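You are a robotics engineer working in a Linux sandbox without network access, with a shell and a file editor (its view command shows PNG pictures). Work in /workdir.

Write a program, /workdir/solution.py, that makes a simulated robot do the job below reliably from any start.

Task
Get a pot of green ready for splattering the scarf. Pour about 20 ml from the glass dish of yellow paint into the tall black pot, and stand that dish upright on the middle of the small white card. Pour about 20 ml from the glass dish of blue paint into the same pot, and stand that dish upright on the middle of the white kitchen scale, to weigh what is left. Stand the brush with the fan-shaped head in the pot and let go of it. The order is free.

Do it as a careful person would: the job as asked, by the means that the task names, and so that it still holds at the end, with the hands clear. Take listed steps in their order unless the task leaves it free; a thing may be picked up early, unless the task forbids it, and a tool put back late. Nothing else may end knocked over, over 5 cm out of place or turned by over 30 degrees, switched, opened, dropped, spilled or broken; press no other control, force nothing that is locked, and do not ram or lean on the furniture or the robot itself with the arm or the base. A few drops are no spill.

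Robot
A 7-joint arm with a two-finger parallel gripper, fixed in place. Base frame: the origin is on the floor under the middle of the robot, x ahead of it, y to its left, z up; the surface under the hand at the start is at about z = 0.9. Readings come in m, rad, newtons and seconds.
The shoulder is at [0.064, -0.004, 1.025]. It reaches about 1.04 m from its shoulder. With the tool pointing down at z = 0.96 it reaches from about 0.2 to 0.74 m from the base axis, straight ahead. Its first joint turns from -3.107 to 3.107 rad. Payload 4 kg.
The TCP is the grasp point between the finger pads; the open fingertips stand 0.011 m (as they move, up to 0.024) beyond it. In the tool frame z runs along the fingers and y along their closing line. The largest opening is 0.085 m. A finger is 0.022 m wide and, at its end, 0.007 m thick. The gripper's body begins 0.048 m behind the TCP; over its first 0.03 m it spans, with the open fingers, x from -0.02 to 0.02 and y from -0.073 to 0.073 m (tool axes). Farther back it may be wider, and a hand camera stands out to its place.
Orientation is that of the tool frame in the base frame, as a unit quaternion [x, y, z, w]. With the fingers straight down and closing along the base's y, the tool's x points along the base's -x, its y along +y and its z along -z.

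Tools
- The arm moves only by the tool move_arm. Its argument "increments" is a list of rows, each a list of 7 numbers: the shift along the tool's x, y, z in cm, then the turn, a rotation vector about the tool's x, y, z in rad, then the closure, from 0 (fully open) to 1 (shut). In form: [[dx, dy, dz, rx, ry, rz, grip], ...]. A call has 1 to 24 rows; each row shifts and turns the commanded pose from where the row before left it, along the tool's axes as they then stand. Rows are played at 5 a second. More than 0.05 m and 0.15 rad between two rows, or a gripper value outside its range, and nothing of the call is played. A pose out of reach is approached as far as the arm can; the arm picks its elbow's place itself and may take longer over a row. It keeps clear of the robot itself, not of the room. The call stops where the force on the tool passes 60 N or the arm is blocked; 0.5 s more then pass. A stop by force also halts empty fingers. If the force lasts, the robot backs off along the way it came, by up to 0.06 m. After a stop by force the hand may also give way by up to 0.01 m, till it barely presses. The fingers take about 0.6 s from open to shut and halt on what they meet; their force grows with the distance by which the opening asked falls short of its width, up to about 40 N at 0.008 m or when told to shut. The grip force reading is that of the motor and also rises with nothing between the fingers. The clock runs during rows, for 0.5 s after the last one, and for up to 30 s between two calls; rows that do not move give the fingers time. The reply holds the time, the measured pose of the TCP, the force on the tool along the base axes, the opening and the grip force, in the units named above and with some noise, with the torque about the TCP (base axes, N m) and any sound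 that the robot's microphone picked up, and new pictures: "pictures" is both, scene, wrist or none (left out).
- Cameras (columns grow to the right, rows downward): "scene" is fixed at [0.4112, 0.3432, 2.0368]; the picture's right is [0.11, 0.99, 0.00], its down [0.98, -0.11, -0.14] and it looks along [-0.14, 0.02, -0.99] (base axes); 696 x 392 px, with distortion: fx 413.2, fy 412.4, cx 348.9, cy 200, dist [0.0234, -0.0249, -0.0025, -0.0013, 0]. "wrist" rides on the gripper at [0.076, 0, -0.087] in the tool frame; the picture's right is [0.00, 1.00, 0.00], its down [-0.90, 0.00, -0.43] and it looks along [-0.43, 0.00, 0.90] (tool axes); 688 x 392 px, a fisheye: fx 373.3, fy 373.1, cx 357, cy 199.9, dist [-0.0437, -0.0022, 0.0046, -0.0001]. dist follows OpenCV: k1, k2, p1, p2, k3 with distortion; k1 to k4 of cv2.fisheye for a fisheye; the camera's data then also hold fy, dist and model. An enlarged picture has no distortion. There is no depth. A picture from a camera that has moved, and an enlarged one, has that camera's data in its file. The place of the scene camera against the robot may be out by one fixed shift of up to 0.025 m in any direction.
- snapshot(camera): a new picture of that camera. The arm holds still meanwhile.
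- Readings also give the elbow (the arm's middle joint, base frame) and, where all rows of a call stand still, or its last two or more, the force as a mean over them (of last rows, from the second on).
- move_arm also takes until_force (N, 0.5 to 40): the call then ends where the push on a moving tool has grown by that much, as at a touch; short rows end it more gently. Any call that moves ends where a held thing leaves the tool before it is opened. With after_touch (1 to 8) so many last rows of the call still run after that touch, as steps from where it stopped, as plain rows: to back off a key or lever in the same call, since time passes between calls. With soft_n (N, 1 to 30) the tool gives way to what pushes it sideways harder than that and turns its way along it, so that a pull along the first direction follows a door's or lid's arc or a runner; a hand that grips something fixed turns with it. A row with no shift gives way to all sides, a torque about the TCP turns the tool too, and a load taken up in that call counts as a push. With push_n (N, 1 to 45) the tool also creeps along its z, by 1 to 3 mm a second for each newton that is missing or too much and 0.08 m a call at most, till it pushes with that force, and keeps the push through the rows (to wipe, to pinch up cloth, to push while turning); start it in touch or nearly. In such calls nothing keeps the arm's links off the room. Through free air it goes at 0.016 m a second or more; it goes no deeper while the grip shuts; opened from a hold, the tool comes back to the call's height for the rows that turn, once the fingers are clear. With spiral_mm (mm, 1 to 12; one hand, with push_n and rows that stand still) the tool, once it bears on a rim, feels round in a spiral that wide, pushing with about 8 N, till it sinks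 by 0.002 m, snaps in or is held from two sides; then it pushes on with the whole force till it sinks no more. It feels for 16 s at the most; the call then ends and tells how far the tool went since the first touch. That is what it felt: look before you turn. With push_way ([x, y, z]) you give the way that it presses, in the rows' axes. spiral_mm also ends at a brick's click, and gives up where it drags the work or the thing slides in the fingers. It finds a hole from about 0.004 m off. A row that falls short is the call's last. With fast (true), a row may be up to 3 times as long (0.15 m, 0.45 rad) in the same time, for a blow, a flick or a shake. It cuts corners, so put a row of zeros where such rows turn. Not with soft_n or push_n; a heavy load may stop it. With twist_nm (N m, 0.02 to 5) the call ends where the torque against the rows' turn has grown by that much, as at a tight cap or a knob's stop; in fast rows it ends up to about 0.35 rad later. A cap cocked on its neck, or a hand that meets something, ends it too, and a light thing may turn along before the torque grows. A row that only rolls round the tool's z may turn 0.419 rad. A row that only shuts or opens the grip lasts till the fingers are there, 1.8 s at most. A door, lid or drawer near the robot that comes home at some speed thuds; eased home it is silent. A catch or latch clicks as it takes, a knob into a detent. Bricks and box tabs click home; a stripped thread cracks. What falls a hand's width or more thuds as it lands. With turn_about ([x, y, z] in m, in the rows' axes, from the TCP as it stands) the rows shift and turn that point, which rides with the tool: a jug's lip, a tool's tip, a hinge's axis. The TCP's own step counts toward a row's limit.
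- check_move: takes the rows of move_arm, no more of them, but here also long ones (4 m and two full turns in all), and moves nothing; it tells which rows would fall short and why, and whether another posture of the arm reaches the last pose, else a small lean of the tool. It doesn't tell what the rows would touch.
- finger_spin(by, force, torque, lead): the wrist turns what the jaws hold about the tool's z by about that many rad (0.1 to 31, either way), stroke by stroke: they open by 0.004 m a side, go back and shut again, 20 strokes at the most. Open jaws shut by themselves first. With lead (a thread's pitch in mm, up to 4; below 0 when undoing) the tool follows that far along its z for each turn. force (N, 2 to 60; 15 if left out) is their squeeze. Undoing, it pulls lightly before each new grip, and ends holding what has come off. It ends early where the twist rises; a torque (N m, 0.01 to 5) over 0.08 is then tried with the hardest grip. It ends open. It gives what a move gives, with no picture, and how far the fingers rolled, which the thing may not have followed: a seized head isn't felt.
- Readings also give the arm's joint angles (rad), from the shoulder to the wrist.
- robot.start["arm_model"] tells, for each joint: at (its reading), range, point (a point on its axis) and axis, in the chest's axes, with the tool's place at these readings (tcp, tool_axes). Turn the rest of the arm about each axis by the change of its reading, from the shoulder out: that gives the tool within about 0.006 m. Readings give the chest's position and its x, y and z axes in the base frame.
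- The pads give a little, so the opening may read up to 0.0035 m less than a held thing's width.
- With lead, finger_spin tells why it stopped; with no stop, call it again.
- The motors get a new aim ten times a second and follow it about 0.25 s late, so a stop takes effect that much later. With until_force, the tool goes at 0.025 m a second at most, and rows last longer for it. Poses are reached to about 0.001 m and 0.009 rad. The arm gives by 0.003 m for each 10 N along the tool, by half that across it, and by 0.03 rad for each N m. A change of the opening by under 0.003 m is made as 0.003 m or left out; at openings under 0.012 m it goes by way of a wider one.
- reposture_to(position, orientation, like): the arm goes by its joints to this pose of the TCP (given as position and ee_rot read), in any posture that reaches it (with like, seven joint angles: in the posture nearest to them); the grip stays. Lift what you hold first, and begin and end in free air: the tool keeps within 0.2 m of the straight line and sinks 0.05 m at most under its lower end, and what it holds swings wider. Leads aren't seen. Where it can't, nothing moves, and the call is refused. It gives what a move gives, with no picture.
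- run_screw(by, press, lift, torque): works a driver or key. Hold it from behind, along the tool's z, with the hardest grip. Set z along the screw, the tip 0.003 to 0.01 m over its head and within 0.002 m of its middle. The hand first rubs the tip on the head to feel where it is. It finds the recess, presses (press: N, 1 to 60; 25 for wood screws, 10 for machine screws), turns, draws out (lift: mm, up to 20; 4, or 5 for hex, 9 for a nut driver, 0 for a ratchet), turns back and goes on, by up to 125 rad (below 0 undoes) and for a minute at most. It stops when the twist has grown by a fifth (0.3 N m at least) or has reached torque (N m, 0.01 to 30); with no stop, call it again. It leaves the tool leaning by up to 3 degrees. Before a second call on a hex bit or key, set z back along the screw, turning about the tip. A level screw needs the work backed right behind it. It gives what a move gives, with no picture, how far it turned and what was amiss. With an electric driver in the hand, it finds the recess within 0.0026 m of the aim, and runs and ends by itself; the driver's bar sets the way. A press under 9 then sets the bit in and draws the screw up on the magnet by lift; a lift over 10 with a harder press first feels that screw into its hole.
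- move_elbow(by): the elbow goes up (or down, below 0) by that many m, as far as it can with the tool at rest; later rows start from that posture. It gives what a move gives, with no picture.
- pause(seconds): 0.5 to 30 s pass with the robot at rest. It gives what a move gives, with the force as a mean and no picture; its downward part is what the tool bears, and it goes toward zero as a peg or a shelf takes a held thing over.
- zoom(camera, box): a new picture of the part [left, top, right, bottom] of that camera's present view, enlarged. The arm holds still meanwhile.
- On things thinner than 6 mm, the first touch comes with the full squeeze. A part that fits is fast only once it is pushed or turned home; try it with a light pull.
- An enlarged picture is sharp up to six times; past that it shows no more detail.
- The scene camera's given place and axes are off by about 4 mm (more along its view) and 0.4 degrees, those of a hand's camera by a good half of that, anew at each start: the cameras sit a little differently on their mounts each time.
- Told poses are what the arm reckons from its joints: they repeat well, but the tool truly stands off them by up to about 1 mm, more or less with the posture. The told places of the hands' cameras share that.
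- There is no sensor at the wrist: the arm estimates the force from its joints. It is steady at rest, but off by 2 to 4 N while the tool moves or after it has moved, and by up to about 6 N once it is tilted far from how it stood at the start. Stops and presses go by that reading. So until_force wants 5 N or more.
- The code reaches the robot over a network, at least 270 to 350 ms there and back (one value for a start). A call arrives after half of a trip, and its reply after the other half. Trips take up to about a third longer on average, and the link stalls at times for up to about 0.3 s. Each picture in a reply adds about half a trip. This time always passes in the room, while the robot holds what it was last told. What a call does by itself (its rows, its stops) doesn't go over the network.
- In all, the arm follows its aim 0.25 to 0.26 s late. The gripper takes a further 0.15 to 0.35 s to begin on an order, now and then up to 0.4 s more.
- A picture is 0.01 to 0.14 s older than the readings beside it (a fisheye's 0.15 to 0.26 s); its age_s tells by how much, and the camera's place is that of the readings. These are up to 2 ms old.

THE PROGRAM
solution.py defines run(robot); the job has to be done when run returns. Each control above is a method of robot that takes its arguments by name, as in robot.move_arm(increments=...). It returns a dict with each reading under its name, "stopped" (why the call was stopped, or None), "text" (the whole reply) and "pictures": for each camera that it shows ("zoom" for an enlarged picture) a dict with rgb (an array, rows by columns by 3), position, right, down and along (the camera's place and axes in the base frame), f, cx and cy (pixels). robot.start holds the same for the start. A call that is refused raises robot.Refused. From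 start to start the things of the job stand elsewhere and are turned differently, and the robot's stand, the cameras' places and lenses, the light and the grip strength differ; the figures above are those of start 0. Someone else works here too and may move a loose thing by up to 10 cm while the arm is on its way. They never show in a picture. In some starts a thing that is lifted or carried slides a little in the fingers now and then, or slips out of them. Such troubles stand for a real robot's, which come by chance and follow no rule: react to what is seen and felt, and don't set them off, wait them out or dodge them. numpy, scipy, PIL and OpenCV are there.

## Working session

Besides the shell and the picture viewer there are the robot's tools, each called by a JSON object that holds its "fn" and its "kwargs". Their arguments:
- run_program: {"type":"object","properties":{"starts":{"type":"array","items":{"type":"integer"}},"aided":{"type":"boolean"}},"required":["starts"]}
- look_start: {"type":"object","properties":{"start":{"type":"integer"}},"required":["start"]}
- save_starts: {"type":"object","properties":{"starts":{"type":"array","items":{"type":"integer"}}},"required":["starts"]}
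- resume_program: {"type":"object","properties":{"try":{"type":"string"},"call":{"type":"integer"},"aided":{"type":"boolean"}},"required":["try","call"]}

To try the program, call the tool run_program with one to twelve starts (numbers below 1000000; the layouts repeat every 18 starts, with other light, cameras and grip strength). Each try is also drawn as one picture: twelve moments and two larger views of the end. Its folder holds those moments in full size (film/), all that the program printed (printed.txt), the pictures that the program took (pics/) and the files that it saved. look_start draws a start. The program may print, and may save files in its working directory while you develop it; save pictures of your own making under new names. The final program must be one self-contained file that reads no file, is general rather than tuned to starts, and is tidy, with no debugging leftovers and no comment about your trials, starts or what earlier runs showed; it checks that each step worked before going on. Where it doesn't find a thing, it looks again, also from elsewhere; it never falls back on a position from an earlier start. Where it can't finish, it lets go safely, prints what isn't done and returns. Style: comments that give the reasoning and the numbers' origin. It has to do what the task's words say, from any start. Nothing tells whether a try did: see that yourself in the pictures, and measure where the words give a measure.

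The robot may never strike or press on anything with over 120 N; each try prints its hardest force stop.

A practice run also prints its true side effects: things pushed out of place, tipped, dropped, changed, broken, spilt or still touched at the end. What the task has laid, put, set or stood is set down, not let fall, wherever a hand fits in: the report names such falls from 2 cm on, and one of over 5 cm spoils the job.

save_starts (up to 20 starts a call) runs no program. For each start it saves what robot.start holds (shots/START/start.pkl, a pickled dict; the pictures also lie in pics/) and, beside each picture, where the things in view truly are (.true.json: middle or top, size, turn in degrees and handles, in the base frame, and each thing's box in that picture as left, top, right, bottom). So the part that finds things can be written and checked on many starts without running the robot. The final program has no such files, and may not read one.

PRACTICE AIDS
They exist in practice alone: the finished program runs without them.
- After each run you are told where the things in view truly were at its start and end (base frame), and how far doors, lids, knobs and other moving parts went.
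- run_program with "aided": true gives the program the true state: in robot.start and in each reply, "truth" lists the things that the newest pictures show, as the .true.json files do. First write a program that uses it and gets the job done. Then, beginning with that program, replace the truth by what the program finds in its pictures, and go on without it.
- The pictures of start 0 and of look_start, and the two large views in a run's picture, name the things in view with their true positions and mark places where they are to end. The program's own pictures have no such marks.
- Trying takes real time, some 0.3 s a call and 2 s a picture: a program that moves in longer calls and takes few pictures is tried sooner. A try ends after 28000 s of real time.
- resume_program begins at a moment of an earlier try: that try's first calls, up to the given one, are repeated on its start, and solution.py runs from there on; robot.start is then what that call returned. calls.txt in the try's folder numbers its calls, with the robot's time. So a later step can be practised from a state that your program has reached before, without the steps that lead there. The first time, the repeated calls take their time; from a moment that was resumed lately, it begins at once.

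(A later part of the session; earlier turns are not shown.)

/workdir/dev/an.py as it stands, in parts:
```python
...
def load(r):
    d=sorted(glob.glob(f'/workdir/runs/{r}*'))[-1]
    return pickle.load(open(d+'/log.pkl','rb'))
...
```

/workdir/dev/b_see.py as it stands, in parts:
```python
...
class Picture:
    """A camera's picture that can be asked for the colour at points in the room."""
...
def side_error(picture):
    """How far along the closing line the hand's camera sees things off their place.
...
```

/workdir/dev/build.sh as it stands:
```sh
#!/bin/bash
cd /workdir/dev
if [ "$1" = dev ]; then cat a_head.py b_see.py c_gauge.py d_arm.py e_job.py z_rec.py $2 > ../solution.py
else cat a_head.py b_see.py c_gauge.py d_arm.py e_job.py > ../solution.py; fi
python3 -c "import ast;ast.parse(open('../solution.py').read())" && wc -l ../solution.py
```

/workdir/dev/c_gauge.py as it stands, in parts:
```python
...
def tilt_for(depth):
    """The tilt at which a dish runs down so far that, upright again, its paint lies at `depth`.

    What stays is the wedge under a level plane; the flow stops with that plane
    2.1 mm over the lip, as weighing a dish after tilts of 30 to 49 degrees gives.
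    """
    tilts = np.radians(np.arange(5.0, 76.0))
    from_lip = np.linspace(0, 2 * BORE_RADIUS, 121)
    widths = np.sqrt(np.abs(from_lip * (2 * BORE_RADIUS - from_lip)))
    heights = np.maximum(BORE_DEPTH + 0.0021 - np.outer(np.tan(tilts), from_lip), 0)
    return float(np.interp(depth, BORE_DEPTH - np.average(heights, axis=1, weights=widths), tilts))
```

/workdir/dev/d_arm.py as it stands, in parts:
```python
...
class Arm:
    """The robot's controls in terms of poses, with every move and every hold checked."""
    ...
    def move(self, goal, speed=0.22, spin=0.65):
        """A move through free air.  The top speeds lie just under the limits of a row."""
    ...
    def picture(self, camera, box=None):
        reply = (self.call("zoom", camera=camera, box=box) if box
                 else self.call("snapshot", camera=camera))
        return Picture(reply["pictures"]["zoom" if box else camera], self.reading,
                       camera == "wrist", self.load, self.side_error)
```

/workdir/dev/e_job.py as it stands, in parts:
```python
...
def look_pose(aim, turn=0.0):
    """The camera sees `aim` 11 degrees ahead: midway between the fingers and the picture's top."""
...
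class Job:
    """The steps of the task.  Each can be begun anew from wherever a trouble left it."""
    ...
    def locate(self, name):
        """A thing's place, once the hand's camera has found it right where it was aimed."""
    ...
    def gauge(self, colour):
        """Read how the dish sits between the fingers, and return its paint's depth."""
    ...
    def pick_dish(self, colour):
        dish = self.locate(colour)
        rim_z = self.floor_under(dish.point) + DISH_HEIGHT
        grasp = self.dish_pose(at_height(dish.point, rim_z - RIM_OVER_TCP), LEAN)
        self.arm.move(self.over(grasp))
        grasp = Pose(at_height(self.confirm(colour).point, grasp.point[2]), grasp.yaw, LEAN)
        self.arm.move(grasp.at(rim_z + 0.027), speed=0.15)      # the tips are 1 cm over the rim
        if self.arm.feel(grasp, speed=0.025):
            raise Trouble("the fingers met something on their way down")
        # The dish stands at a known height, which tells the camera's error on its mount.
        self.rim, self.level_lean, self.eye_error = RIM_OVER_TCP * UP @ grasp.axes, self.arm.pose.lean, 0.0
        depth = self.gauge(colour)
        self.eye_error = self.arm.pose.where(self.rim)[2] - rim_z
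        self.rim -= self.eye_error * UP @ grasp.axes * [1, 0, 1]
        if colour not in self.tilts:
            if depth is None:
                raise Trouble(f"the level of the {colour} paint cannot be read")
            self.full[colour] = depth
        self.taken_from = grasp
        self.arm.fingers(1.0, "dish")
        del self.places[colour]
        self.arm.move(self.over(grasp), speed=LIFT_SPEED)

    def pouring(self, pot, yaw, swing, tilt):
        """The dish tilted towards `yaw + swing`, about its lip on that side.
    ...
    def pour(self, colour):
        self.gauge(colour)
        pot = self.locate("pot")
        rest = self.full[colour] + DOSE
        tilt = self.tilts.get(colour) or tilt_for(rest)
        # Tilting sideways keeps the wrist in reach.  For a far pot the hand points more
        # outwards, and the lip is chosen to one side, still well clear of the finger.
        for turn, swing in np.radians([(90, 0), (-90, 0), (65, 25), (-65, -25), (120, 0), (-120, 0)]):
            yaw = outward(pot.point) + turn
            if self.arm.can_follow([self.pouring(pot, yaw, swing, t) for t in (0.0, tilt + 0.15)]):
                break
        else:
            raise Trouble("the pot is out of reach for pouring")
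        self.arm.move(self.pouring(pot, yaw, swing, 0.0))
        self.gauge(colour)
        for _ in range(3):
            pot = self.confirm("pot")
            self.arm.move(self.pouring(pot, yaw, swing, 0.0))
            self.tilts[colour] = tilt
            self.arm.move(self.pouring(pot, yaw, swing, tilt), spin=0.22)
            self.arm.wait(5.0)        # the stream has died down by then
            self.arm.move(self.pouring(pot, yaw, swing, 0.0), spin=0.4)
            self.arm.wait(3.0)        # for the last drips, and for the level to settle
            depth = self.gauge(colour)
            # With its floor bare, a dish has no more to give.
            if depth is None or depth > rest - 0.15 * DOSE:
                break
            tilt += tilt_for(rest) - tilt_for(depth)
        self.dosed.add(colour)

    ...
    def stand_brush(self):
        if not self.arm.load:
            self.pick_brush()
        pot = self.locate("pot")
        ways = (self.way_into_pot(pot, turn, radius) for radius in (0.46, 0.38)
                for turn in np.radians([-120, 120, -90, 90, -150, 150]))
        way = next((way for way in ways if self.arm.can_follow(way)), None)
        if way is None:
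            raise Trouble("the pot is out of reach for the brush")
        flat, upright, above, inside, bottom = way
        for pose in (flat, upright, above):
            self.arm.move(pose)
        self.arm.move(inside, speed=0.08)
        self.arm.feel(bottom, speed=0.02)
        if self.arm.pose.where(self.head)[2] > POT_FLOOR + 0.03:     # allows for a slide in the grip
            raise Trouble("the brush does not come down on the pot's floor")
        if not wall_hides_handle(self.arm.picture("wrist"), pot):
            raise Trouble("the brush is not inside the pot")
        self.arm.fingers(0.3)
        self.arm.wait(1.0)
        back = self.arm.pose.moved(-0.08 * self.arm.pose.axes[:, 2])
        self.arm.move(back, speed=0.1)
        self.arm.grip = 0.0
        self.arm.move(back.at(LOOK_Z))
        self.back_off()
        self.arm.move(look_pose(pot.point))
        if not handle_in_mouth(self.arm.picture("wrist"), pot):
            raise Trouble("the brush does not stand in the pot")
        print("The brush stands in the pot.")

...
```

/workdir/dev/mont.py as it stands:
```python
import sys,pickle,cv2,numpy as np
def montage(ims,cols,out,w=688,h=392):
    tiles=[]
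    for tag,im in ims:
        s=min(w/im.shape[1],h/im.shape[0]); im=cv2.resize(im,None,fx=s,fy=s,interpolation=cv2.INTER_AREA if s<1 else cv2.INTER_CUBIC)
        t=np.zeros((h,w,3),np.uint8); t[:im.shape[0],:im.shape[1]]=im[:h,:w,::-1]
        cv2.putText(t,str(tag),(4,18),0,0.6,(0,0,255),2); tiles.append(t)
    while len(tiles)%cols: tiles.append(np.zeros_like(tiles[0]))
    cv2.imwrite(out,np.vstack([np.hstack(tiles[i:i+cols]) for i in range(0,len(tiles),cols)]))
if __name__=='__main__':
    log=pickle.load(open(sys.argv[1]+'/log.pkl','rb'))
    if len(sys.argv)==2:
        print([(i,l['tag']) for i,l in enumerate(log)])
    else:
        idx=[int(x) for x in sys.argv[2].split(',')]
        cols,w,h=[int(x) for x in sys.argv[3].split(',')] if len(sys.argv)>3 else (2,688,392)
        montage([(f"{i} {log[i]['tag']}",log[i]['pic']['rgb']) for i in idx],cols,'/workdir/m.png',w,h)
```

```bash
cd /workdir/dev; cat > sc.py <<'E'
from an import *
ims=[]
for d in sorted(glob.glob(f'/workdir/runs/{sys.argv[1]}*')):
    log=pickle.load(open(d+'/log.pkl','rb'))
    e=log[-1]
    if e['name']=='zoom': ims.append((d.split('/')[-1],e['rep']['pictures']['zoom']['rgb']))
montage(ims,4,'/workdir/m.png',400,226)
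E
python3 sc.py 008; python3 an.py 008_start7 calls 28 150 | grep -v "snapshot  \S*$" | cut -c1-200
```

```text
 28 move_arm  t 65.9 [0.3905 0.3271 1.0828] y 137 l -2.4 op0.0669 g23.9 Fz-2.3 pour>move Y[0.396, 0.321, 1.072]/21
 29 move_arm  t 69.5 [0.3874 0.3291 1.0937] y 137 l-23.4 op0.0669 g24.0 Fz-1.9 pour>move Y[0.396, 0.321, 1.086]/42
 30 pause     t 75.3 [0.3874 0.3291 1.0938] y 137 l-23.4 op0.0669 g25.0 Fz-1.9 pour>wait
 31 move_arm  t 79.1 [0.3913 0.3253 1.0702] y 137 l 19.0 op0.0669 g24.6 Fz-1.6 pour>move Y[0.393, 0.323, 1.057]/1
 32 pause     t 82.9 [0.3914 0.3253 1.0703] y 137 l 18.9 op0.0669 g24.8 Fz-1.6 pour>wait
 33 zoom      pour>_g>gauge>picture
 34 move_arm  t 87.5 [0.4972 0.146  1.1198] y  65 l 19.3 op0.0669 g23.7 Fz-1.5 stand_dish>middle_of>locate>move Y[0.496, 0.143, 1.107]/1
 35 move_arm  t 91.5 [ 0.5109 -0.0588  1.1697] y  -8 l 19.8 op0.0659 g22.3 Fz-0.7 stand_dish>middle_of>locate>move Y[0.506, -0.059, 1.161]/4
 36 snapshot  stand_dish>middle_of>locate>picture Y[0.506, -0.058, 1.161]/4
 37 zoom      stand_dish>_g>gauge>picture Y[0.506, -0.058, 1.16]/4
 38 check_mov stand_dish>dish_pose>roomiest>can_follow
 39 move_arm  t 95.5 [ 0.6428 -0.0625  1.0894] y  -6 l 16.0 op0.0659 g22.3 Fz-0.9 stand_dish>move Y[0.637, -0.062, 1.081]/0
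 40 move_arm  t 97.9 [ 0.641  -0.0621  0.9407] y  -6 l 15.9 op0.0659 g22.2 Fz-0.7 stand_dish>set_down>move Y[0.635, -0.062, 0.932]/0
 41 move_arm  t101.3 [ 0.6426 -0.0617  0.9276] y  -6 l 16.0 op0.0659 g22.2 Fz 0.8 stand_dish>set_down>feel STOP stopped in row 13: the force on the tool Y[0.637, -0.061, 0.919]/0
 42 move_arm  t103.2 [ 0.6414 -0.0619  0.9274] y  -6 l 16.0 op0.0659 g22.5 Fz 2.7 stand_dish>set_down>feel STOP stopped in row 6: the force on the tool  Y[0.636, -0.062, 0.919]/0
 43 move_arm  t105.0 [ 0.6414 -0.0619  0.9274] y  -6 l 15.9 op0.0851 g 0.0 Fz 1.5 stand_dish>set_down>fingers
 44 zoom      stand_dish>_g>gauge>picture
 45 move_arm  t107.6 [ 0.6432 -0.0626  1.0899] y  -6 l 15.7 op0.0851 g 0.1 Fz-0.6 stand_dish>move
 46 move_arm  t109.6 [ 0.5247 -0.0494  1.1703] y  -6 l 19.9 op0.0851 g 0.0 Fz-0.2 middle_of>locate>move
 49 move_arm  t116.0 [0.2528 0.358  1.1697] y  62 l 20.0 op0.0851 g 0.0 Fz 0.1 pick_dish>locate>move
 51 check_mov pick_dish>dish_pose>roomiest>can_follow
 52 move_arm  t120.6 [0.303  0.4552 1.0896] y  12 l 19.7 op0.0851 g 0.0 Fz 0.2 pick_dish>move
 54 move_arm  t123.2 [0.3052 0.4518 0.9628] y  12 l 20.2 op0.0851 g 0.1 Fz-0.4 pick_dish>move
 55 move_arm  t126.2 [0.3041 0.4528 0.9302] y  13 l 20.0 op0.0851 g 0.1 Fz 0.7 pick_dish>feel
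 56 zoom      pick_dish>_g>gauge>picture
 57 move_arm  t128.6 [0.3041 0.4527 0.9304] y  13 l 20.1 op0.0663 g27.5 Fz 0.8 pick_dish>fingers
 58 move_arm  t133.6 [0.3048 0.4531 1.09  ] y  12 l 19.8 op0.0663 g27.7 Fz-0.7 pick_dish>move B[0.303, 0.452, 1.078]/1
 59 zoom      pour>_g>gauge>picture
 60 move_arm  t136.6 [0.3161 0.2743 1.1703] y  47 l 20.0 op0.0659 g26.7 Fz-1.9 pour>locate>move B[0.312, 0.27, 1.162]/4
 62 check_mov pour>can_follow
 63 move_arm  t142.8 [0.3981 0.323  1.069 ] y 138 l 21.2 op0.0659 g26.4 Fz-2.7 pour>move B[0.402, 0.319, 1.061]/5
 64 zoom      pour>_g>gauge>picture B[0.402, 0.319, 1.06]/5
 65 snapshot  pour>confirm>picture B[0.402, 0.319, 1.061]/5
 66 move_arm  t145.1 [0.389  0.3261 1.0656] y 138 l 17.8 op0.0659 g27.3 Fz-2.6 pour>move B[0.393, 0.322, 1.058]/1
 67 move_arm  t150.5 [0.3883 0.3266 1.0841] y 137 l-19.2 op0.0659 g26.7 Fz-0.9 pour>move B[0.396, 0.32, 1.081]/36
 68 pause     t156.3 [0.3884 0.3265 1.0842] y 137 l-19.2 op0.0659 g26.9 Fz-0.6 pour>wait
 69 move_arm  t159.7 [0.3883 0.3266 1.0651] y 138 l 17.5 op0.0659 g27.1 Fz-1.7 pour>move B[0.393, 0.322, 1.057]/1
 70 pause     t163.5 [0.3883 0.3267 1.0651] y 138 l 17.5 op0.0659 g26.6 Fz-1.8 pour>wait
 71 zoom      pour>_g>gauge>picture
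 73 move_arm  t165.9 [0.389  0.3287 1.0651] y 137 l 16.3 op0.0659 g26.6 Fz-1.5 pour>move B[0.394, 0.324, 1.057]/0
 74 move_arm  t169.3 [0.3897 0.3272 1.076 ] y 137 l -4.1 op0.0659 g27.0 Fz-0.3 pour>move B[0.396, 0.321, 1.071]/20
 75 move_arm  t172.7 [0.3871 0.329  1.0865] y 137 l-24.7 op0.0659 g27.0 Fz-2.0 pour>move B[0.395, 0.322, 1.085]/41
 76 pause     t178.5 [0.3871 0.3291 1.0865] y 137 l-24.6 op0.0659 g27.0 Fz-2.0 pour>wait
 77 move_arm  t182.3 [0.3889 0.3282 1.0648] y 138 l 16.2 op0.0659 g26.5 Fz-2.0 pour>move B[0.393, 0.323, 1.057]/0
 78 pause     t186.1 [0.3888 0.3282 1.0648] y 138 l 16.2 op0.0659 g27.0 Fz-2.1 pour>wait
 79 zoom      pour>_g>gauge>picture
 80 move_arm  t190.1 [0.1328 0.4232 1.1699] y  81 l 20.0 op0.0659 g26.9 Fz-0.5 stand_dish>middle_of>locate>move B[0.132, 0.417, 1.162]/4
 81 snapshot  stand_dish>middle_of>locate>picture B[0.133, 0.417, 1.161]/4
 82 zoom      stand_dish>_g>gauge>picture B[0.133, 0.417, 1.162]/4
 83 check_mov stand_dish>dish_pose>roomiest>can_follow
 84 move_arm  t193.8 [0.1643 0.5506 1.0898] y  80 l 17.3 op0.0659 g26.4 Fz-1.8 stand_dish>move B[0.164, 0.544, 1.082]/1
 85 move_arm  t196.2 [0.1625 0.5509 0.9554] y  80 l 17.2 op0.0659 g27.0 Fz-0.6 stand_dish>set_down>move B[0.162, 0.544, 0.947]/1
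 86 move_arm  t199.6 [0.1629 0.5514 0.9439] y  80 l 17.4 op0.0659 g26.7 Fz 0.1 stand_dish>set_down>feel STOP stopped in row 13: the force on the tool B[0.162, 0.545, 0.936]/0
 87 move_arm  t201.7 [0.1619 0.5507 0.944 ] y  80 l 17.5 op0.0659 g27.2 Fz-0.2 stand_dish>set_down>feel STOP stopped in row 7: the force on the tool  B[0.161, 0.544, 0.936]/0
 88 move_arm  t203.5 [0.162 0.551 0.944] y  80 l 16.6 op0.0851 g 0.1 Fz-0.9 stand_dish>set_down>fingers
 89 zoom      stand_dish>_g>gauge>picture
 90 move_arm  t206.1 [0.163  0.55   1.0901] y  80 l 17.4 op0.0851 g 0.1 Fz 1.4 stand_dish>move
 91 move_arm  t208.1 [0.1313 0.4225 1.17  ] y  81 l 19.9 op0.0851 g 0.1 Fz-1.0 middle_of>locate>move
 94 move_arm  t212.3 [0.1875 0.1819 1.17  ] y  55 l 20.1 op0.0851 g 0.0 Fz-0.4 pick_brush>locate>move
 96 check_mov pick_brush>roomiest>can_follow
 97 move_arm  t219.7 [0.2761 0.2579 1.099 ] y -38 l 12.2 op0.0851 g 0.0 Fz-1.3 pick_brush>move
 99 move_arm  t222.7 [0.2261 0.2947 1.0904] y -39 l 11.8 op0.0340 g 0.0 Fz 0.1 pick_brush>move
100 move_arm  t225.1 [0.2262 0.2928 0.9408] y -39 l 11.9 op0.0340 g 0.1 Fz-1.6 pick_brush>move F[0.331, 0.212, 0.904]/1
101 move_arm  t228.5 [0.2268 0.2938 0.9251] y -38 l 12.1 op0.0340 g 0.1 Fz-0.6 pick_brush>feel STOP stopped in row 13: the force on the tool
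102 move_arm  t230.3 [0.2266 0.2934 0.925 ] y -38 l 12.1 op0.0340 g 0.0 Fz-0.6 pick_brush>feel STOP stopped in row 5: the force on the tool 
103 move_arm  t231.7 [0.2271 0.2935 0.9271] y -38 l 12.1 op0.0340 g 0.1 Fz-1.5 pick_brush>move
104 move_arm  t233.5 [0.227  0.2935 0.9271] y -38 l 12.1 op0.0000 g21.0 Fz-1.6 pick_brush>fingers
105 move_arm  t236.5 [0.2261 0.294  1.09  ] y -38 l 12.1 op0.0000 g21.2 Fz-0.6 move
106 move_arm  t238.7 [0.2261 0.294  1.0896] y -38 l 12.1 op0.0851 g 0.0 Fz-0.4 fingers
107 move_arm  t243.3 [0.2047 0.1678 1.1699] y  50 l 20.2 op0.0851 g 0.1 Fz 0.6 pick_brush>locate>move
109 move_arm  t246.2 [0.2421 0.1444 1.1703] y  39 l 20.0 op0.0851 g 0.0 Fz-0.3 pick_brush>locate>move
111 check_mov pick_brush>roomiest>can_follow
112 move_arm  t252.3 [0.3315 0.2158 1.0999] y -39 l 12.0 op0.0851 g 0.1 Fz-0.2 pick_brush>move
114 move_arm  t255.6 [0.2814 0.2521 1.0899] y -38 l 11.7 op0.0344 g 0.0 Fz-1.0 pick_brush>move
115 move_arm  t258.1 [0.2809 0.2513 0.9403] y -38 l 12.0 op0.0344 g 0.0 Fz 0.8 pick_brush>move
116 move_arm  t261.5 [0.2809 0.2512 0.9251] y -38 l 11.9 op0.0344 g 0.2 Fz 0.6 pick_brush>feel STOP stopped in row 13: the force on the tool
117 move_arm  t263.2 [0.281  0.2513 0.9251] y -38 l 11.9 op0.0344 g 0.0 Fz 0.4 pick_brush>feel STOP stopped in row 5: the force on the tool 
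118 move_arm  t264.6 [0.2809 0.2515 0.9268] y -38 l 12.4 op0.0344 g 0.0 Fz-0.4 pick_brush>move
119 move_arm  t266.6 [0.2809 0.2515 0.9268] y -38 l 12.4 op0.0055 g25.4 Fz-0.5 pick_brush>fingers F[0.331, 0.211, 0.904]/1
120 move_arm  t271.8 [0.2818 0.2516 1.0899] y -39 l 11.7 op0.0055 g26.1 Fz-1.1 pick_brush>move F[0.332, 0.211, 1.066]/1
121 move_arm  t276.4 [0.3135 0.2749 1.1702] y  48 l 19.7 op0.0055 g25.8 Fz 0.2 locate>move F[0.358, 0.324, 1.155]/7
122 snapshot  locate>picture F[0.358, 0.324, 1.156]/7
123 check_mov <genexpr>>can_follow
124 move_arm  t281.4 [0.2418 0.4005 1.1275] y -12 l 16.3 op0.0051 g25.5 Fz-2.4 move F[0.315, 0.384, 1.106]/1
125 move_arm  t284.8 [0.3284 0.4892 1.0821] y -73 l 12.2 op0.0051 g25.4 Fz-1.0 move F[0.35, 0.419, 1.055]/3
126 move_arm  t289.0 [0.3723 0.3487 1.2209] y -73 l-65.5 op0.0051 g25.8 Fz 0.7 move F[0.369, 0.358, 1.143]/81
127 move_arm  t290.4 [0.3721 0.3593 1.2092] y -72 l-65.4 op0.0051 g25.2 Fz 0.8 move F[0.369, 0.369, 1.132]/81
128 move_arm  t293.2 [0.3782 0.3426 1.1185] y -72 l-65.9 op0.0051 g25.6 Fz 0.5 move F[0.375, 0.353, 1.041]/81
129 move_arm  t296.8 [0.3801 0.3377 1.0854] y -72 l-65.8 op0.0051 g25.4 Fz 0.6 feel F[0.377, 0.348, 1.008]/81
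130 move_arm  t299.0 [0.3801 0.3357 1.0787] y -73 l-65.8 op0.0051 g26.1 Fz 2.3 feel STOP stopped in row 7: the force on the tool  F[0.377, 0.345, 1.001]/81
131 move_arm  t300.7 [0.3799 0.336  1.0783] y -73 l-65.8 op0.0051 g25.5 Fz 2.2 feel STOP stopped in row 4: the force on the tool  F[0.377, 0.344, 1.001]/80
133 move_arm  t303.2 [0.3801 0.3357 1.0778] y -73 l-65.5 op0.0600 g 0.0 Fz 1.2 fingers F[0.372, 0.361, 0.997]/70
134 pause     t304.9 [0.3801 0.3357 1.0777] y -73 l-65.5 op0.0600 g 0.0 Fz 1.2 wait
135 move_arm  t307.1 [0.4015 0.2657 1.1113] y -73 l-65.5 op0.0600 g 0.1 Fz 0.4 move
136 move_arm  t308.6 [0.4017 0.2657 1.1703] y -73 l-65.4 op0.0847 g 0.1 Fz-0.7 move
137 move_arm  t310.0 [0.4017 0.2657 1.1698] y -73 l-65.6 op0.0847 g 0.1 Fz-0.6 back_off>move
138 move_arm  t311.4 [0.3941 0.26   1.1699] y -73 l-65.5 op0.0847 g 0.2 Fz-0.2 back_off>move
139 move_arm  t315.0 [0.3942 0.2603 1.1703] y -72 l  0.0 op0.0847 g 0.1 Fz 0.0 back_off>move
140 move_arm  t318.4 [0.355  0.2695 1.1705] y -13 l 10.0 op0.0847 g 0.0 Fz 0.0 move
141 move_arm  t321.8 [0.3169 0.2748 1.1701] y  47 l 20.0 op0.0847 g 0.0 Fz-1.4 move
144 zoom      
```

View /workdir/m.png

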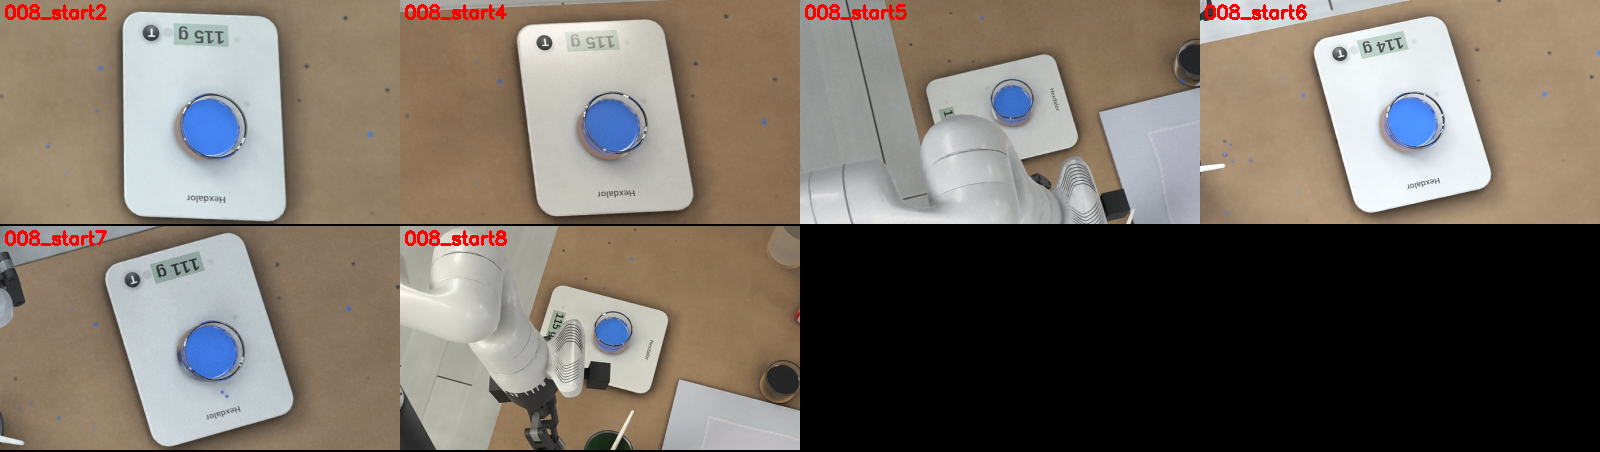

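```bash
cd /workdir/dev; cat t7.py; cat > t8.py <<'E'
import sys
src=''.join(open(f).read() for f in ['a_head.py','b_see.py','c_gauge.py','d_arm.py','e_job.py']); exec(src)
from an import *
def gauges(run):
    log=load(run); se=side_error(Picture(log[0]['rep']['pictures']['wrist'],log[0]['rep'],True))
    last=log[0]['rep']
    for i,e in enumerate(log):
        if 'position' in e['rep']: last=e['rep']
        if e['name']=='zoom' and 'gauge' in e['at']:
            yield i,e,Picture(e['rep']['pictures']['zoom'],last,True,None,se),last
if __name__=='__main__':
    ims=[]
    for a in sys.argv[1:]:
        r,idx=a.split(':'); idx=[int(x) for x in idx.split(',')] if idx else None
        for i,e,p,last in gauges(r):
            if idx is None or i in idx: ims.append(('%s %d'%(r[-6:],i),p.rgb.astype(np.uint8)))
    montage(ims,4,'/workdir/m.png',450,450)
E
python3 an.py 008_start5 calls | grep gauge | cut -c1-60; python3 t8.py 008_start7:56,59,64,71,79,82,89 008_start4:9,21,33,36
```

```text
import sys,an
exec(open('t3.py').read().split("if __name__")[0])
ims=[]
for run in sys.argv[1:]:
  log=an.load(run)
  for i,e in enumerate(log):
    if 'elbow' in e['rep']: last=e['rep']
    if e['name']=='zoom' and e['kw']['camera']=='wrist':
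        pic=Picture(e['rep']['pictures']['zoom'],last,True)
        R=pic.axes; yaw=np.arctan2(R[0,1],-R[1,1])
        rim=fit_rim(pic,Rim(pic.tcp+[0,0,0.006],yaw),last['opening']<0.08)
        if rim is None: print(i,'no rim'); continue
        c=pic.rgb[400,344]; name='blue' if c[2]>c[0] else 'yellow'
        d=paint_depth(pic,rim,name)
        ims.append((f"{i} {d and round(d*1000,1)} p{np.degrees(rim.pitch):.1f}",tile(pic,rim,name)))
montage(ims,4,'../m.png',344,154)
  9 zoom      pick_dish>_g>gauge>picture
 12 zoom      pour>_g>gauge>picture Y[0.534, 0.221, 1.076]/0
 17 zoom      pour>_g>gauge>picture
 25 zoom      pour>_g>gauge>picture
 33 zoom      pour>_g>gauge>picture
 37 zoom      stand_dish>_g>gauge>picture
 44 zoom      stand_dish>_g>gauge>picture
 56 zoom      pick_dish>_g>gauge>picture
 59 zoom      pour>_g>gauge>picture
 64 zoom      pour>_g>gauge>picture
 71 zoom      pour>_g>gauge>picture
 79 zoom      pour>_g>gauge>picture
 82 zoom      stand_dish>_g>gauge>picture B[0.103, 0.386, 1.
 89 zoom      stand_dish>_g>gauge>picture
```

View /workdir/m.png

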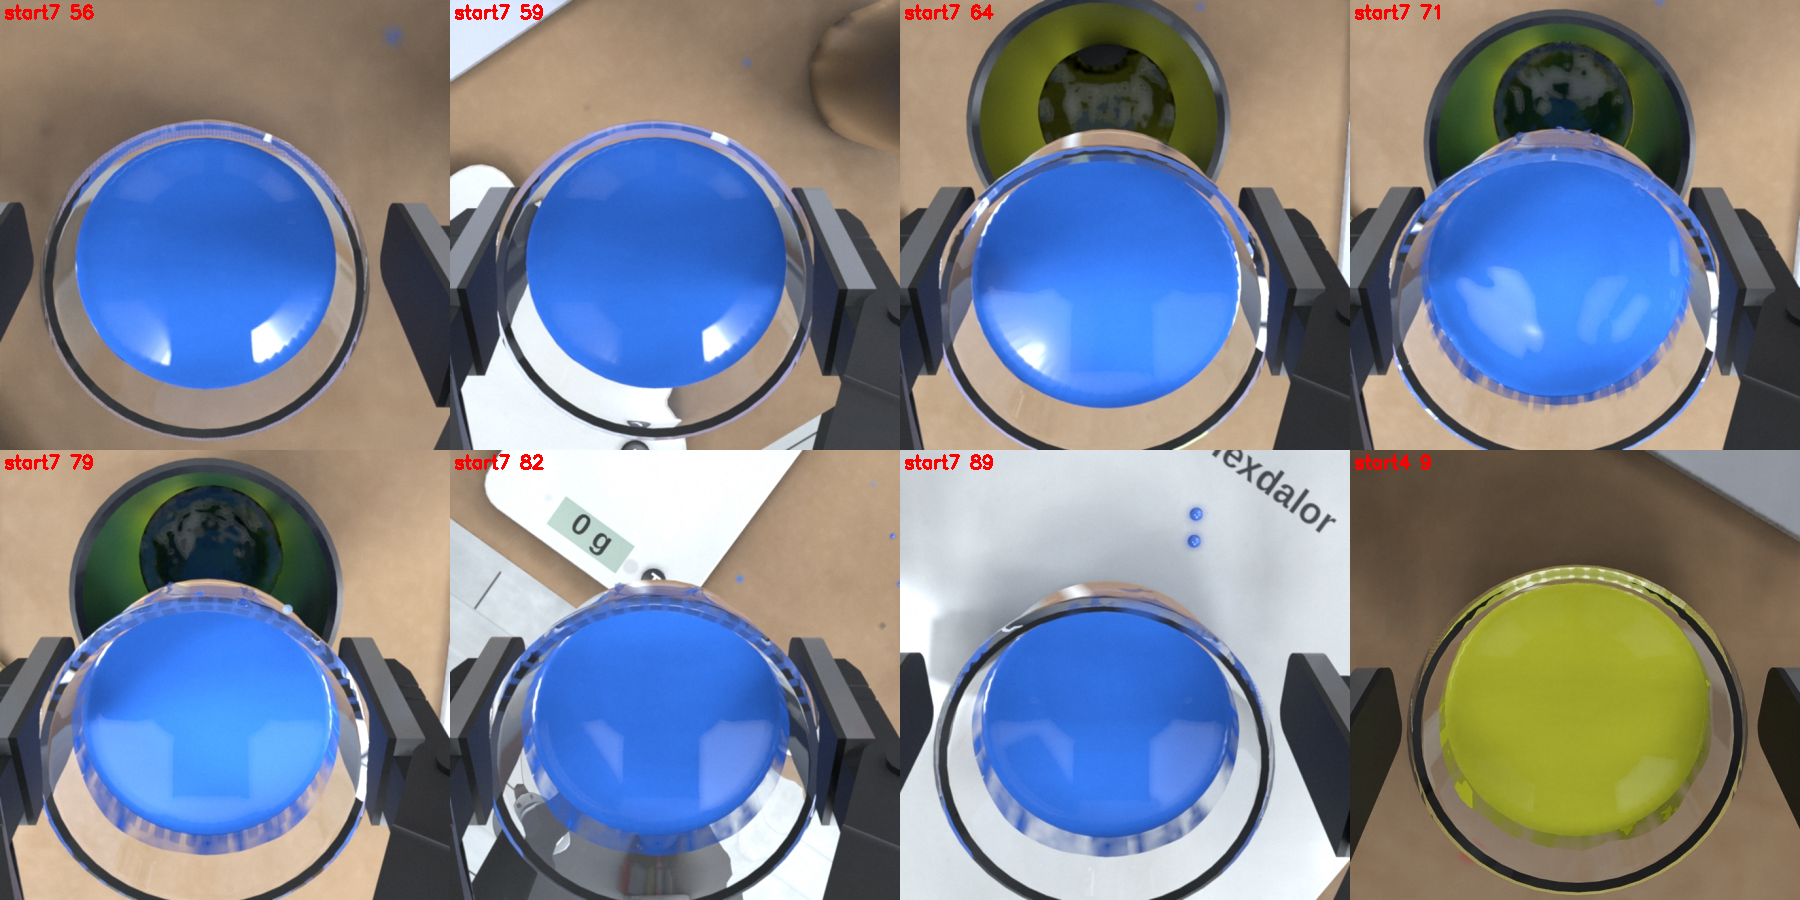

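```bash
cd /workdir/dev; python3 an.py 008_start8 calls 90 116 | cut -c1-200; python3 an.py 008_start4 calls 0 36 | cut -c1-200; python3 - <<'E'
import pickle,numpy as np
log=pickle.load(open('/workdir/runs/003_start4/log.pkl','rb'))
print(log[0].keys())
for i,l in enumerate(log):
    r=l.get('rep') or l.get('r') or l
    tr=l.get('truth') or []
    p=[t.get('centre') for t in tr if t['name']=='brush pot']
    print(i,l.get('tag'),p, l.get('pos'), l.get('clock'))
E
```

```text
 90 move_arm  t211.2 [0.4427 0.159  1.1   ] y 118 l 12.3 op0.0851 g 0.0 Fz-1.2 pick_brush>move
 91 snapshot  pick_brush>confirm>picture
 92 move_arm  t214.0 [0.4722 0.0987 1.0895] y 118 l 11.8 op0.0337 g 0.0 Fz-1.5 pick_brush>move
 93 move_arm  t216.5 [0.4713 0.0996 0.9407] y 117 l 11.9 op0.0337 g 0.2 Fz-1.8 pick_brush>move F[0.492, 0.13, 0.904]/1
 94 move_arm  t220.1 [0.4711 0.0992 0.9248] y 117 l 11.9 op0.0337 g 0.1 Fz 0.8 pick_brush>feel STOP stopped in row 14: the force on the tool
 95 move_arm  t221.9 [0.4713 0.0993 0.9248] y 117 l 11.8 op0.0337 g 0.1 Fz 0.3 pick_brush>feel STOP stopped in row 5: the force on the tool 
 96 move_arm  t223.4 [0.4712 0.0991 0.927 ] y 117 l 11.9 op0.0337 g 0.1 Fz-1.2 pick_brush>move
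 97 move_arm  t225.5 [0.4712 0.0991 0.9269] y 118 l 11.9 op0.0000 g27.6 Fz-0.3 pick_brush>fingers
 98 move_arm  t228.6 [0.4716 0.0984 1.0901] y 118 l 12.2 op0.0000 g27.2 Fz-1.5 move
 99 move_arm  t230.8 [0.4716 0.0984 1.0898] y 118 l 12.2 op0.0851 g 0.0 Fz-1.3 fingers
100 move_arm  t235.9 [0.3363 0.1126 1.1693] y  22 l 20.2 op0.0851 g 0.1 Fz-1.0 pick_brush>locate>move
101 snapshot  pick_brush>locate>picture
102 move_arm  t239.0 [0.3838 0.0979 1.1702] y  17 l 19.7 op0.0851 g 0.1 Fz-1.5 pick_brush>locate>move
103 snapshot  pick_brush>locate>picture
104 check_mov pick_brush>roomiest>can_follow
105 move_arm  t246.3 [0.4931 0.1326 1.1006] y 119 l 12.0 op0.0851 g 0.1 Fz-0.9 pick_brush>move
106 snapshot  pick_brush>confirm>picture
107 move_arm  t249.2 [0.5218 0.0715 1.0909] y 119 l 12.0 op0.0337 g 0.1 Fz-2.8 pick_brush>move
108 move_arm  t251.9 [0.521  0.0715 0.94  ] y 119 l 11.8 op0.0337 g 0.0 Fz-1.9 pick_brush>move
109 move_arm  t255.6 [0.5225 0.0722 0.925 ] y 119 l 11.7 op0.0337 g 0.0 Fz-0.6 pick_brush>feel STOP stopped in row 14: the force on the tool
110 move_arm  t257.5 [0.5226 0.0721 0.925 ] y 118 l 11.9 op0.0337 g 0.1 Fz-0.6 pick_brush>feel STOP stopped in row 5: the force on the tool 
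111 move_arm  t259.0 [0.5226 0.0722 0.9268] y 118 l 11.9 op0.0337 g 0.0 Fz-1.2 pick_brush>move
112 move_arm  t260.8 [0.5227 0.0722 0.9268] y 118 l 11.9 op0.0056 g32.0 Fz-1.2 pick_brush>fingers F[0.491, 0.13, 0.904]/1
113 move_arm  t266.1 [0.5212 0.0713 1.0902] y 119 l 12.2 op0.0056 g31.1 Fz-2.5 pick_brush>move F[0.49, 0.129, 1.068]/0
114 move_arm  t270.0 [0.2867 0.3569 1.1691] y  58 l 20.3 op0.0056 g32.1 Fz-0.8 locate>move F[0.323, 0.415, 1.156]/8
115 snapshot  locate>picture
116 check_mov <genexpr>>can_follow
  0 start     t  0.0 [ 0.3677 -0.0794  1.2358] y 180 l  0.0 op0.0850 g 0.1 Fz 0.0 
  1 reposture t 12.5 [ 0.4532 -0.061   1.1701] y  -9 l 20.1 op0.0850 g 0.1 Fz 0.1 unwind
  2 move_arm  t 14.0 [ 0.4542 -0.0613  1.1706] y  -9 l 20.1 op0.0850 g 0.0 Fz 0.2 pick_dish>locate>move
  3 snapshot  pick_dish>locate>picture
  4 check_mov pick_dish>dish_pose>roomiest>can_follow
  5 move_arm  t 17.6 [ 0.5761 -0.0869  1.0891] y  31 l 19.6 op0.0850 g 0.1 Fz-0.4 pick_dish>move
  6 snapshot  pick_dish>confirm>picture
  7 move_arm  t 20.3 [ 0.5752 -0.0869  0.9625] y  31 l 20.3 op0.0850 g 0.0 Fz-1.1 pick_dish>move
  8 move_arm  t 23.3 [ 0.5753 -0.0867  0.9305] y  30 l 19.9 op0.0850 g 0.1 Fz 0.9 pick_dish>feel
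  9 zoom      pick_dish>_g>gauge>picture
 10 move_arm  t 26.1 [ 0.5751 -0.0868  0.931 ] y  30 l 20.0 op0.0679 g33.3 Fz 3.0 pick_dish>fingers Y[0.576, -0.086, 0.918]/0
 11 move_arm  t 29.2 [ 0.5747 -0.0864  1.0182] y  30 l 20.0 op0.0523 g 2.5 Fz-0.1 pick_dish>move STOP stopped in row 12: the held thing left t
 12 move_arm  t 31.0 [ 0.5748 -0.0868  1.0897] y  30 l 20.1 op0.0000 g25.9 Fz-1.0 move
 13 move_arm  t 33.2 [ 0.5746 -0.0866  1.0899] y  30 l 20.0 op0.0850 g 0.0 Fz 0.9 fingers
 14 snapshot  pick_dish>locate>hints>picture
 15 move_arm  t 36.0 [4.9850e-01 5.0000e-04 1.1691e+00] y  -0 l 20.4 op0.0850 g 0.0 Fz 1.0 pick_dish>locate>hints>move
 16 snapshot  pick_dish>locate>hints>picture
 17 move_arm  t 39.2 [ 0.4893 -0.0188  1.1702] y -38 l 19.8 op0.0850 g 0.0 Fz-0.6 pick_dish>locate>move
 18 snapshot  pick_dish>locate>picture
 19 check_mov pick_dish>dish_pose>roomiest>can_follow
 20 move_arm  t 44.0 [ 0.5748 -0.0877  1.0893] y  30 l 19.6 op0.0850 g 0.0 Fz 0.1 pick_dish>move
 21 snapshot  pick_dish>confirm>picture
 22 move_arm  t 46.7 [ 0.575  -0.0861  0.9635] y  30 l 20.2 op0.0850 g 0.0 Fz 0.5 pick_dish>move
 23 move_arm  t 49.7 [ 0.5757 -0.086   0.9303] y  30 l 20.2 op0.0850 g 0.0 Fz-0.2 pick_dish>feel
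 24 zoom      pick_dish>_g>gauge>picture
 25 move_arm  t 52.1 [ 0.5762 -0.0851  0.9313] y  30 l 19.9 op0.0659 g32.4 Fz 3.4 pick_dish>fingers Y[0.575, -0.085, 0.918]/0
 26 move_arm  t 55.1 [ 0.5757 -0.0855  1.0161] y  30 l 20.1 op0.0491 g 2.8 Fz-0.3 pick_dish>move STOP stopped in row 12: the held thing left t Y[0.581, -0.078, 0.918]/0
 27 move_arm  t 56.9 [ 0.5754 -0.0857  1.0901] y  30 l 20.1 op0.0000 g26.2 Fz 0.6 move
 28 move_arm  t 59.1 [ 0.5755 -0.0858  1.0898] y  30 l 20.1 op0.0850 g 0.1 Fz 0.6 fingers
 29 snapshot  pick_dish>locate>hints>picture
 30 move_arm  t 61.9 [4.995e-01 1.000e-03 1.170e+00] y   0 l 20.0 op0.0850 g 0.1 Fz 0.4 pick_dish>locate>hints>move
 31 snapshot  pick_dish>locate>hints>picture
 32 move_arm  t 64.8 [ 0.4917 -0.0135  1.1703] y -38 l 19.6 op0.0850 g 0.0 Fz-0.7 pick_dish>locate>move
 33 snapshot  pick_dish>locate>picture
 34 check_mov pick_dish>dish_pose>roomiest>can_follow
 35 move_arm  t 70.0 [ 0.5792 -0.0792  1.0907] y  41 l 19.9 op0.0850 g 0.2 Fz 0.3 pick_dish>move
 36 snapshot  pick_dish>confirm>picture
dict_keys(['tag', 'pic', 'p', 'R', 'truth', 'opening', 'clock'])
0 side [[0.57, 0.035, 0.962]] None None
1 sidez [[0.57, 0.035, 0.962]] None None
2 high [[0.57, 0.035, 0.962]] None None
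3 hover [[0.57, 0.035, 0.962]] None None
4 hoverz [[0.57, 0.035, 0.962]] None None
5 grip [[0.57, 0.035, 0.962]] None None
6 gripz [[0.57, 0.035, 0.962]] None None
7 w0 [[0.57, 0.035, 0.962]] None None
8 w0z [[0.57, 0.035, 0.962]] None None
9 tilt28 [[0.503, -0.016, 0.962]] None None
10 back28 [[0.503, -0.016, 0.962]] None None
11 w28 [[0.503, -0.016, 0.962]] None None
12 w28z [[0.503, -0.016, 0.962]] None None
13 tilt34 [[0.503, -0.016, 0.962]] None None
14 back34 [[0.503, -0.016, 0.962]] None None
15 w34 [[0.503, -0.016, 0.962]] None None
16 w34z [[0.503, -0.016, 0.962]] None None
17 tilt40 [[0.503, -0.016, 0.962]] None None
18 back40 [[0.503, -0.016, 0.962]] None None
19 w40 [[0.503, -0.016, 0.962]] None None
20 w40z [[0.503, -0.016, 0.962]] None None
21 tilt46 [[0.503, -0.016, 0.962]] None None
22 back46 [[0.503, -0.016, 0.962]] None None
23 w46 [[0.503, -0.016, 0.962]] None None
24 w46z [[0.503, -0.016, 0.962]] None None
25 high [[0.503, -0.016, 0.962]] None None
26 hover [[0.503, -0.016, 0.962]] None None
27 hoverz [[0.503, -0.016, 0.962]] None None
28 grip [[0.503, -0.016, 0.962]] None None
29 gripz [[0.503, -0.016, 0.962]] None None
30 w0 [[0.503, -0.016, 0.962]] None None
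31 w0z [[0.503, -0.016, 0.962]] None None
32 tilt31 [[0.503, -0.016, 0.962]] None None
33 back31 [[0.503, -0.016, 0.962]] None None
34 w31 [[0.503, -0.016, 0.962]] None None
35 w31z [[0.503, -0.016, 0.962]] None None
36 tilt37 [[0.503, -0.016, 0.962]] None None
37 back37 [[0.503, -0.016, 0.962]] None None
38 w37 [[0.503, -0.016, 0.962]] None None
39 w37z [[0.503, -0.016, 0.962]] None None
40 tilt43 [[0.503, -0.016, 0.962]] None None
41 back43 [[0.503, -0.016, 0.962]] None None
42 w43 [[0.503, -0.016, 0.962]] None None
43 w43z [[0.503, -0.016, 0.962]] None None
44 tilt50 [[0.503, -0.016, 0.962]] None None
45 back50 [[0.503, -0.016, 0.962]] None None
46 w50 [[0.503, -0.016, 0.962]] None None
47 w50z [[0.503, -0.016, 0.962]] None None
```

```bash
cd /workdir/dev; cat > z_x1.py <<'E'
_feel = Arm.feel
def _f(self, goal, **kw):
    self.picture("wrist")
    r = _feel(self, goal, **kw)
    self.picture("wrist")
    return r
Arm.feel = _f
_wait = Arm.wait
def _w(self, s):
    if s == 3.0:
        for k in range(8):
            JOB[0].gauge(JOB[1]); _wait(self, 0.5 + 0.07 * (k % 3))
    else:
        _wait(self, s)
Arm.wait = _w
JOB = [None, None]
_pour = Job.pour
def _p(self, colour):
    JOB[:] = self, colour
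    _pour(self, colour)
Job.pour = _p
E
python3 - <<'E'
def sub(f,a,b):
    s=open(f).read(); assert s.count(a)==1,(f,a,s.count(a)); open(f,'w').write(s.replace(a,b))
sub('c_gauge.py','2.1 mm over','1.9 mm over')
sub('c_gauge.py','BORE_DEPTH + 0.0021','BORE_DEPTH + 0.0019')
sub('e_job.py','''            self.full[colour] = depth
''','''            # After a slip the paint may slosh and read high; a lower level means some is lost.
            self.full[colour] = max(depth, self.full.get(colour, 0.0))
''')
sub('e_job.py','''self.arm.move(self.pouring(pot, yaw, swing, 0.0), spin=0.4)''','''self.arm.move(self.pouring(pot, yaw, swing, 0.0), spin=0.26)''')
sub('e_job.py','''        self.arm.move(look_pose(pot.point))
        if not handle_in_mouth''','''        pot = self.locate("pot")
        if not handle_in_mouth''')
E
./build.sh dev z_x1.py
```

```text
1080 ../solution.py
```

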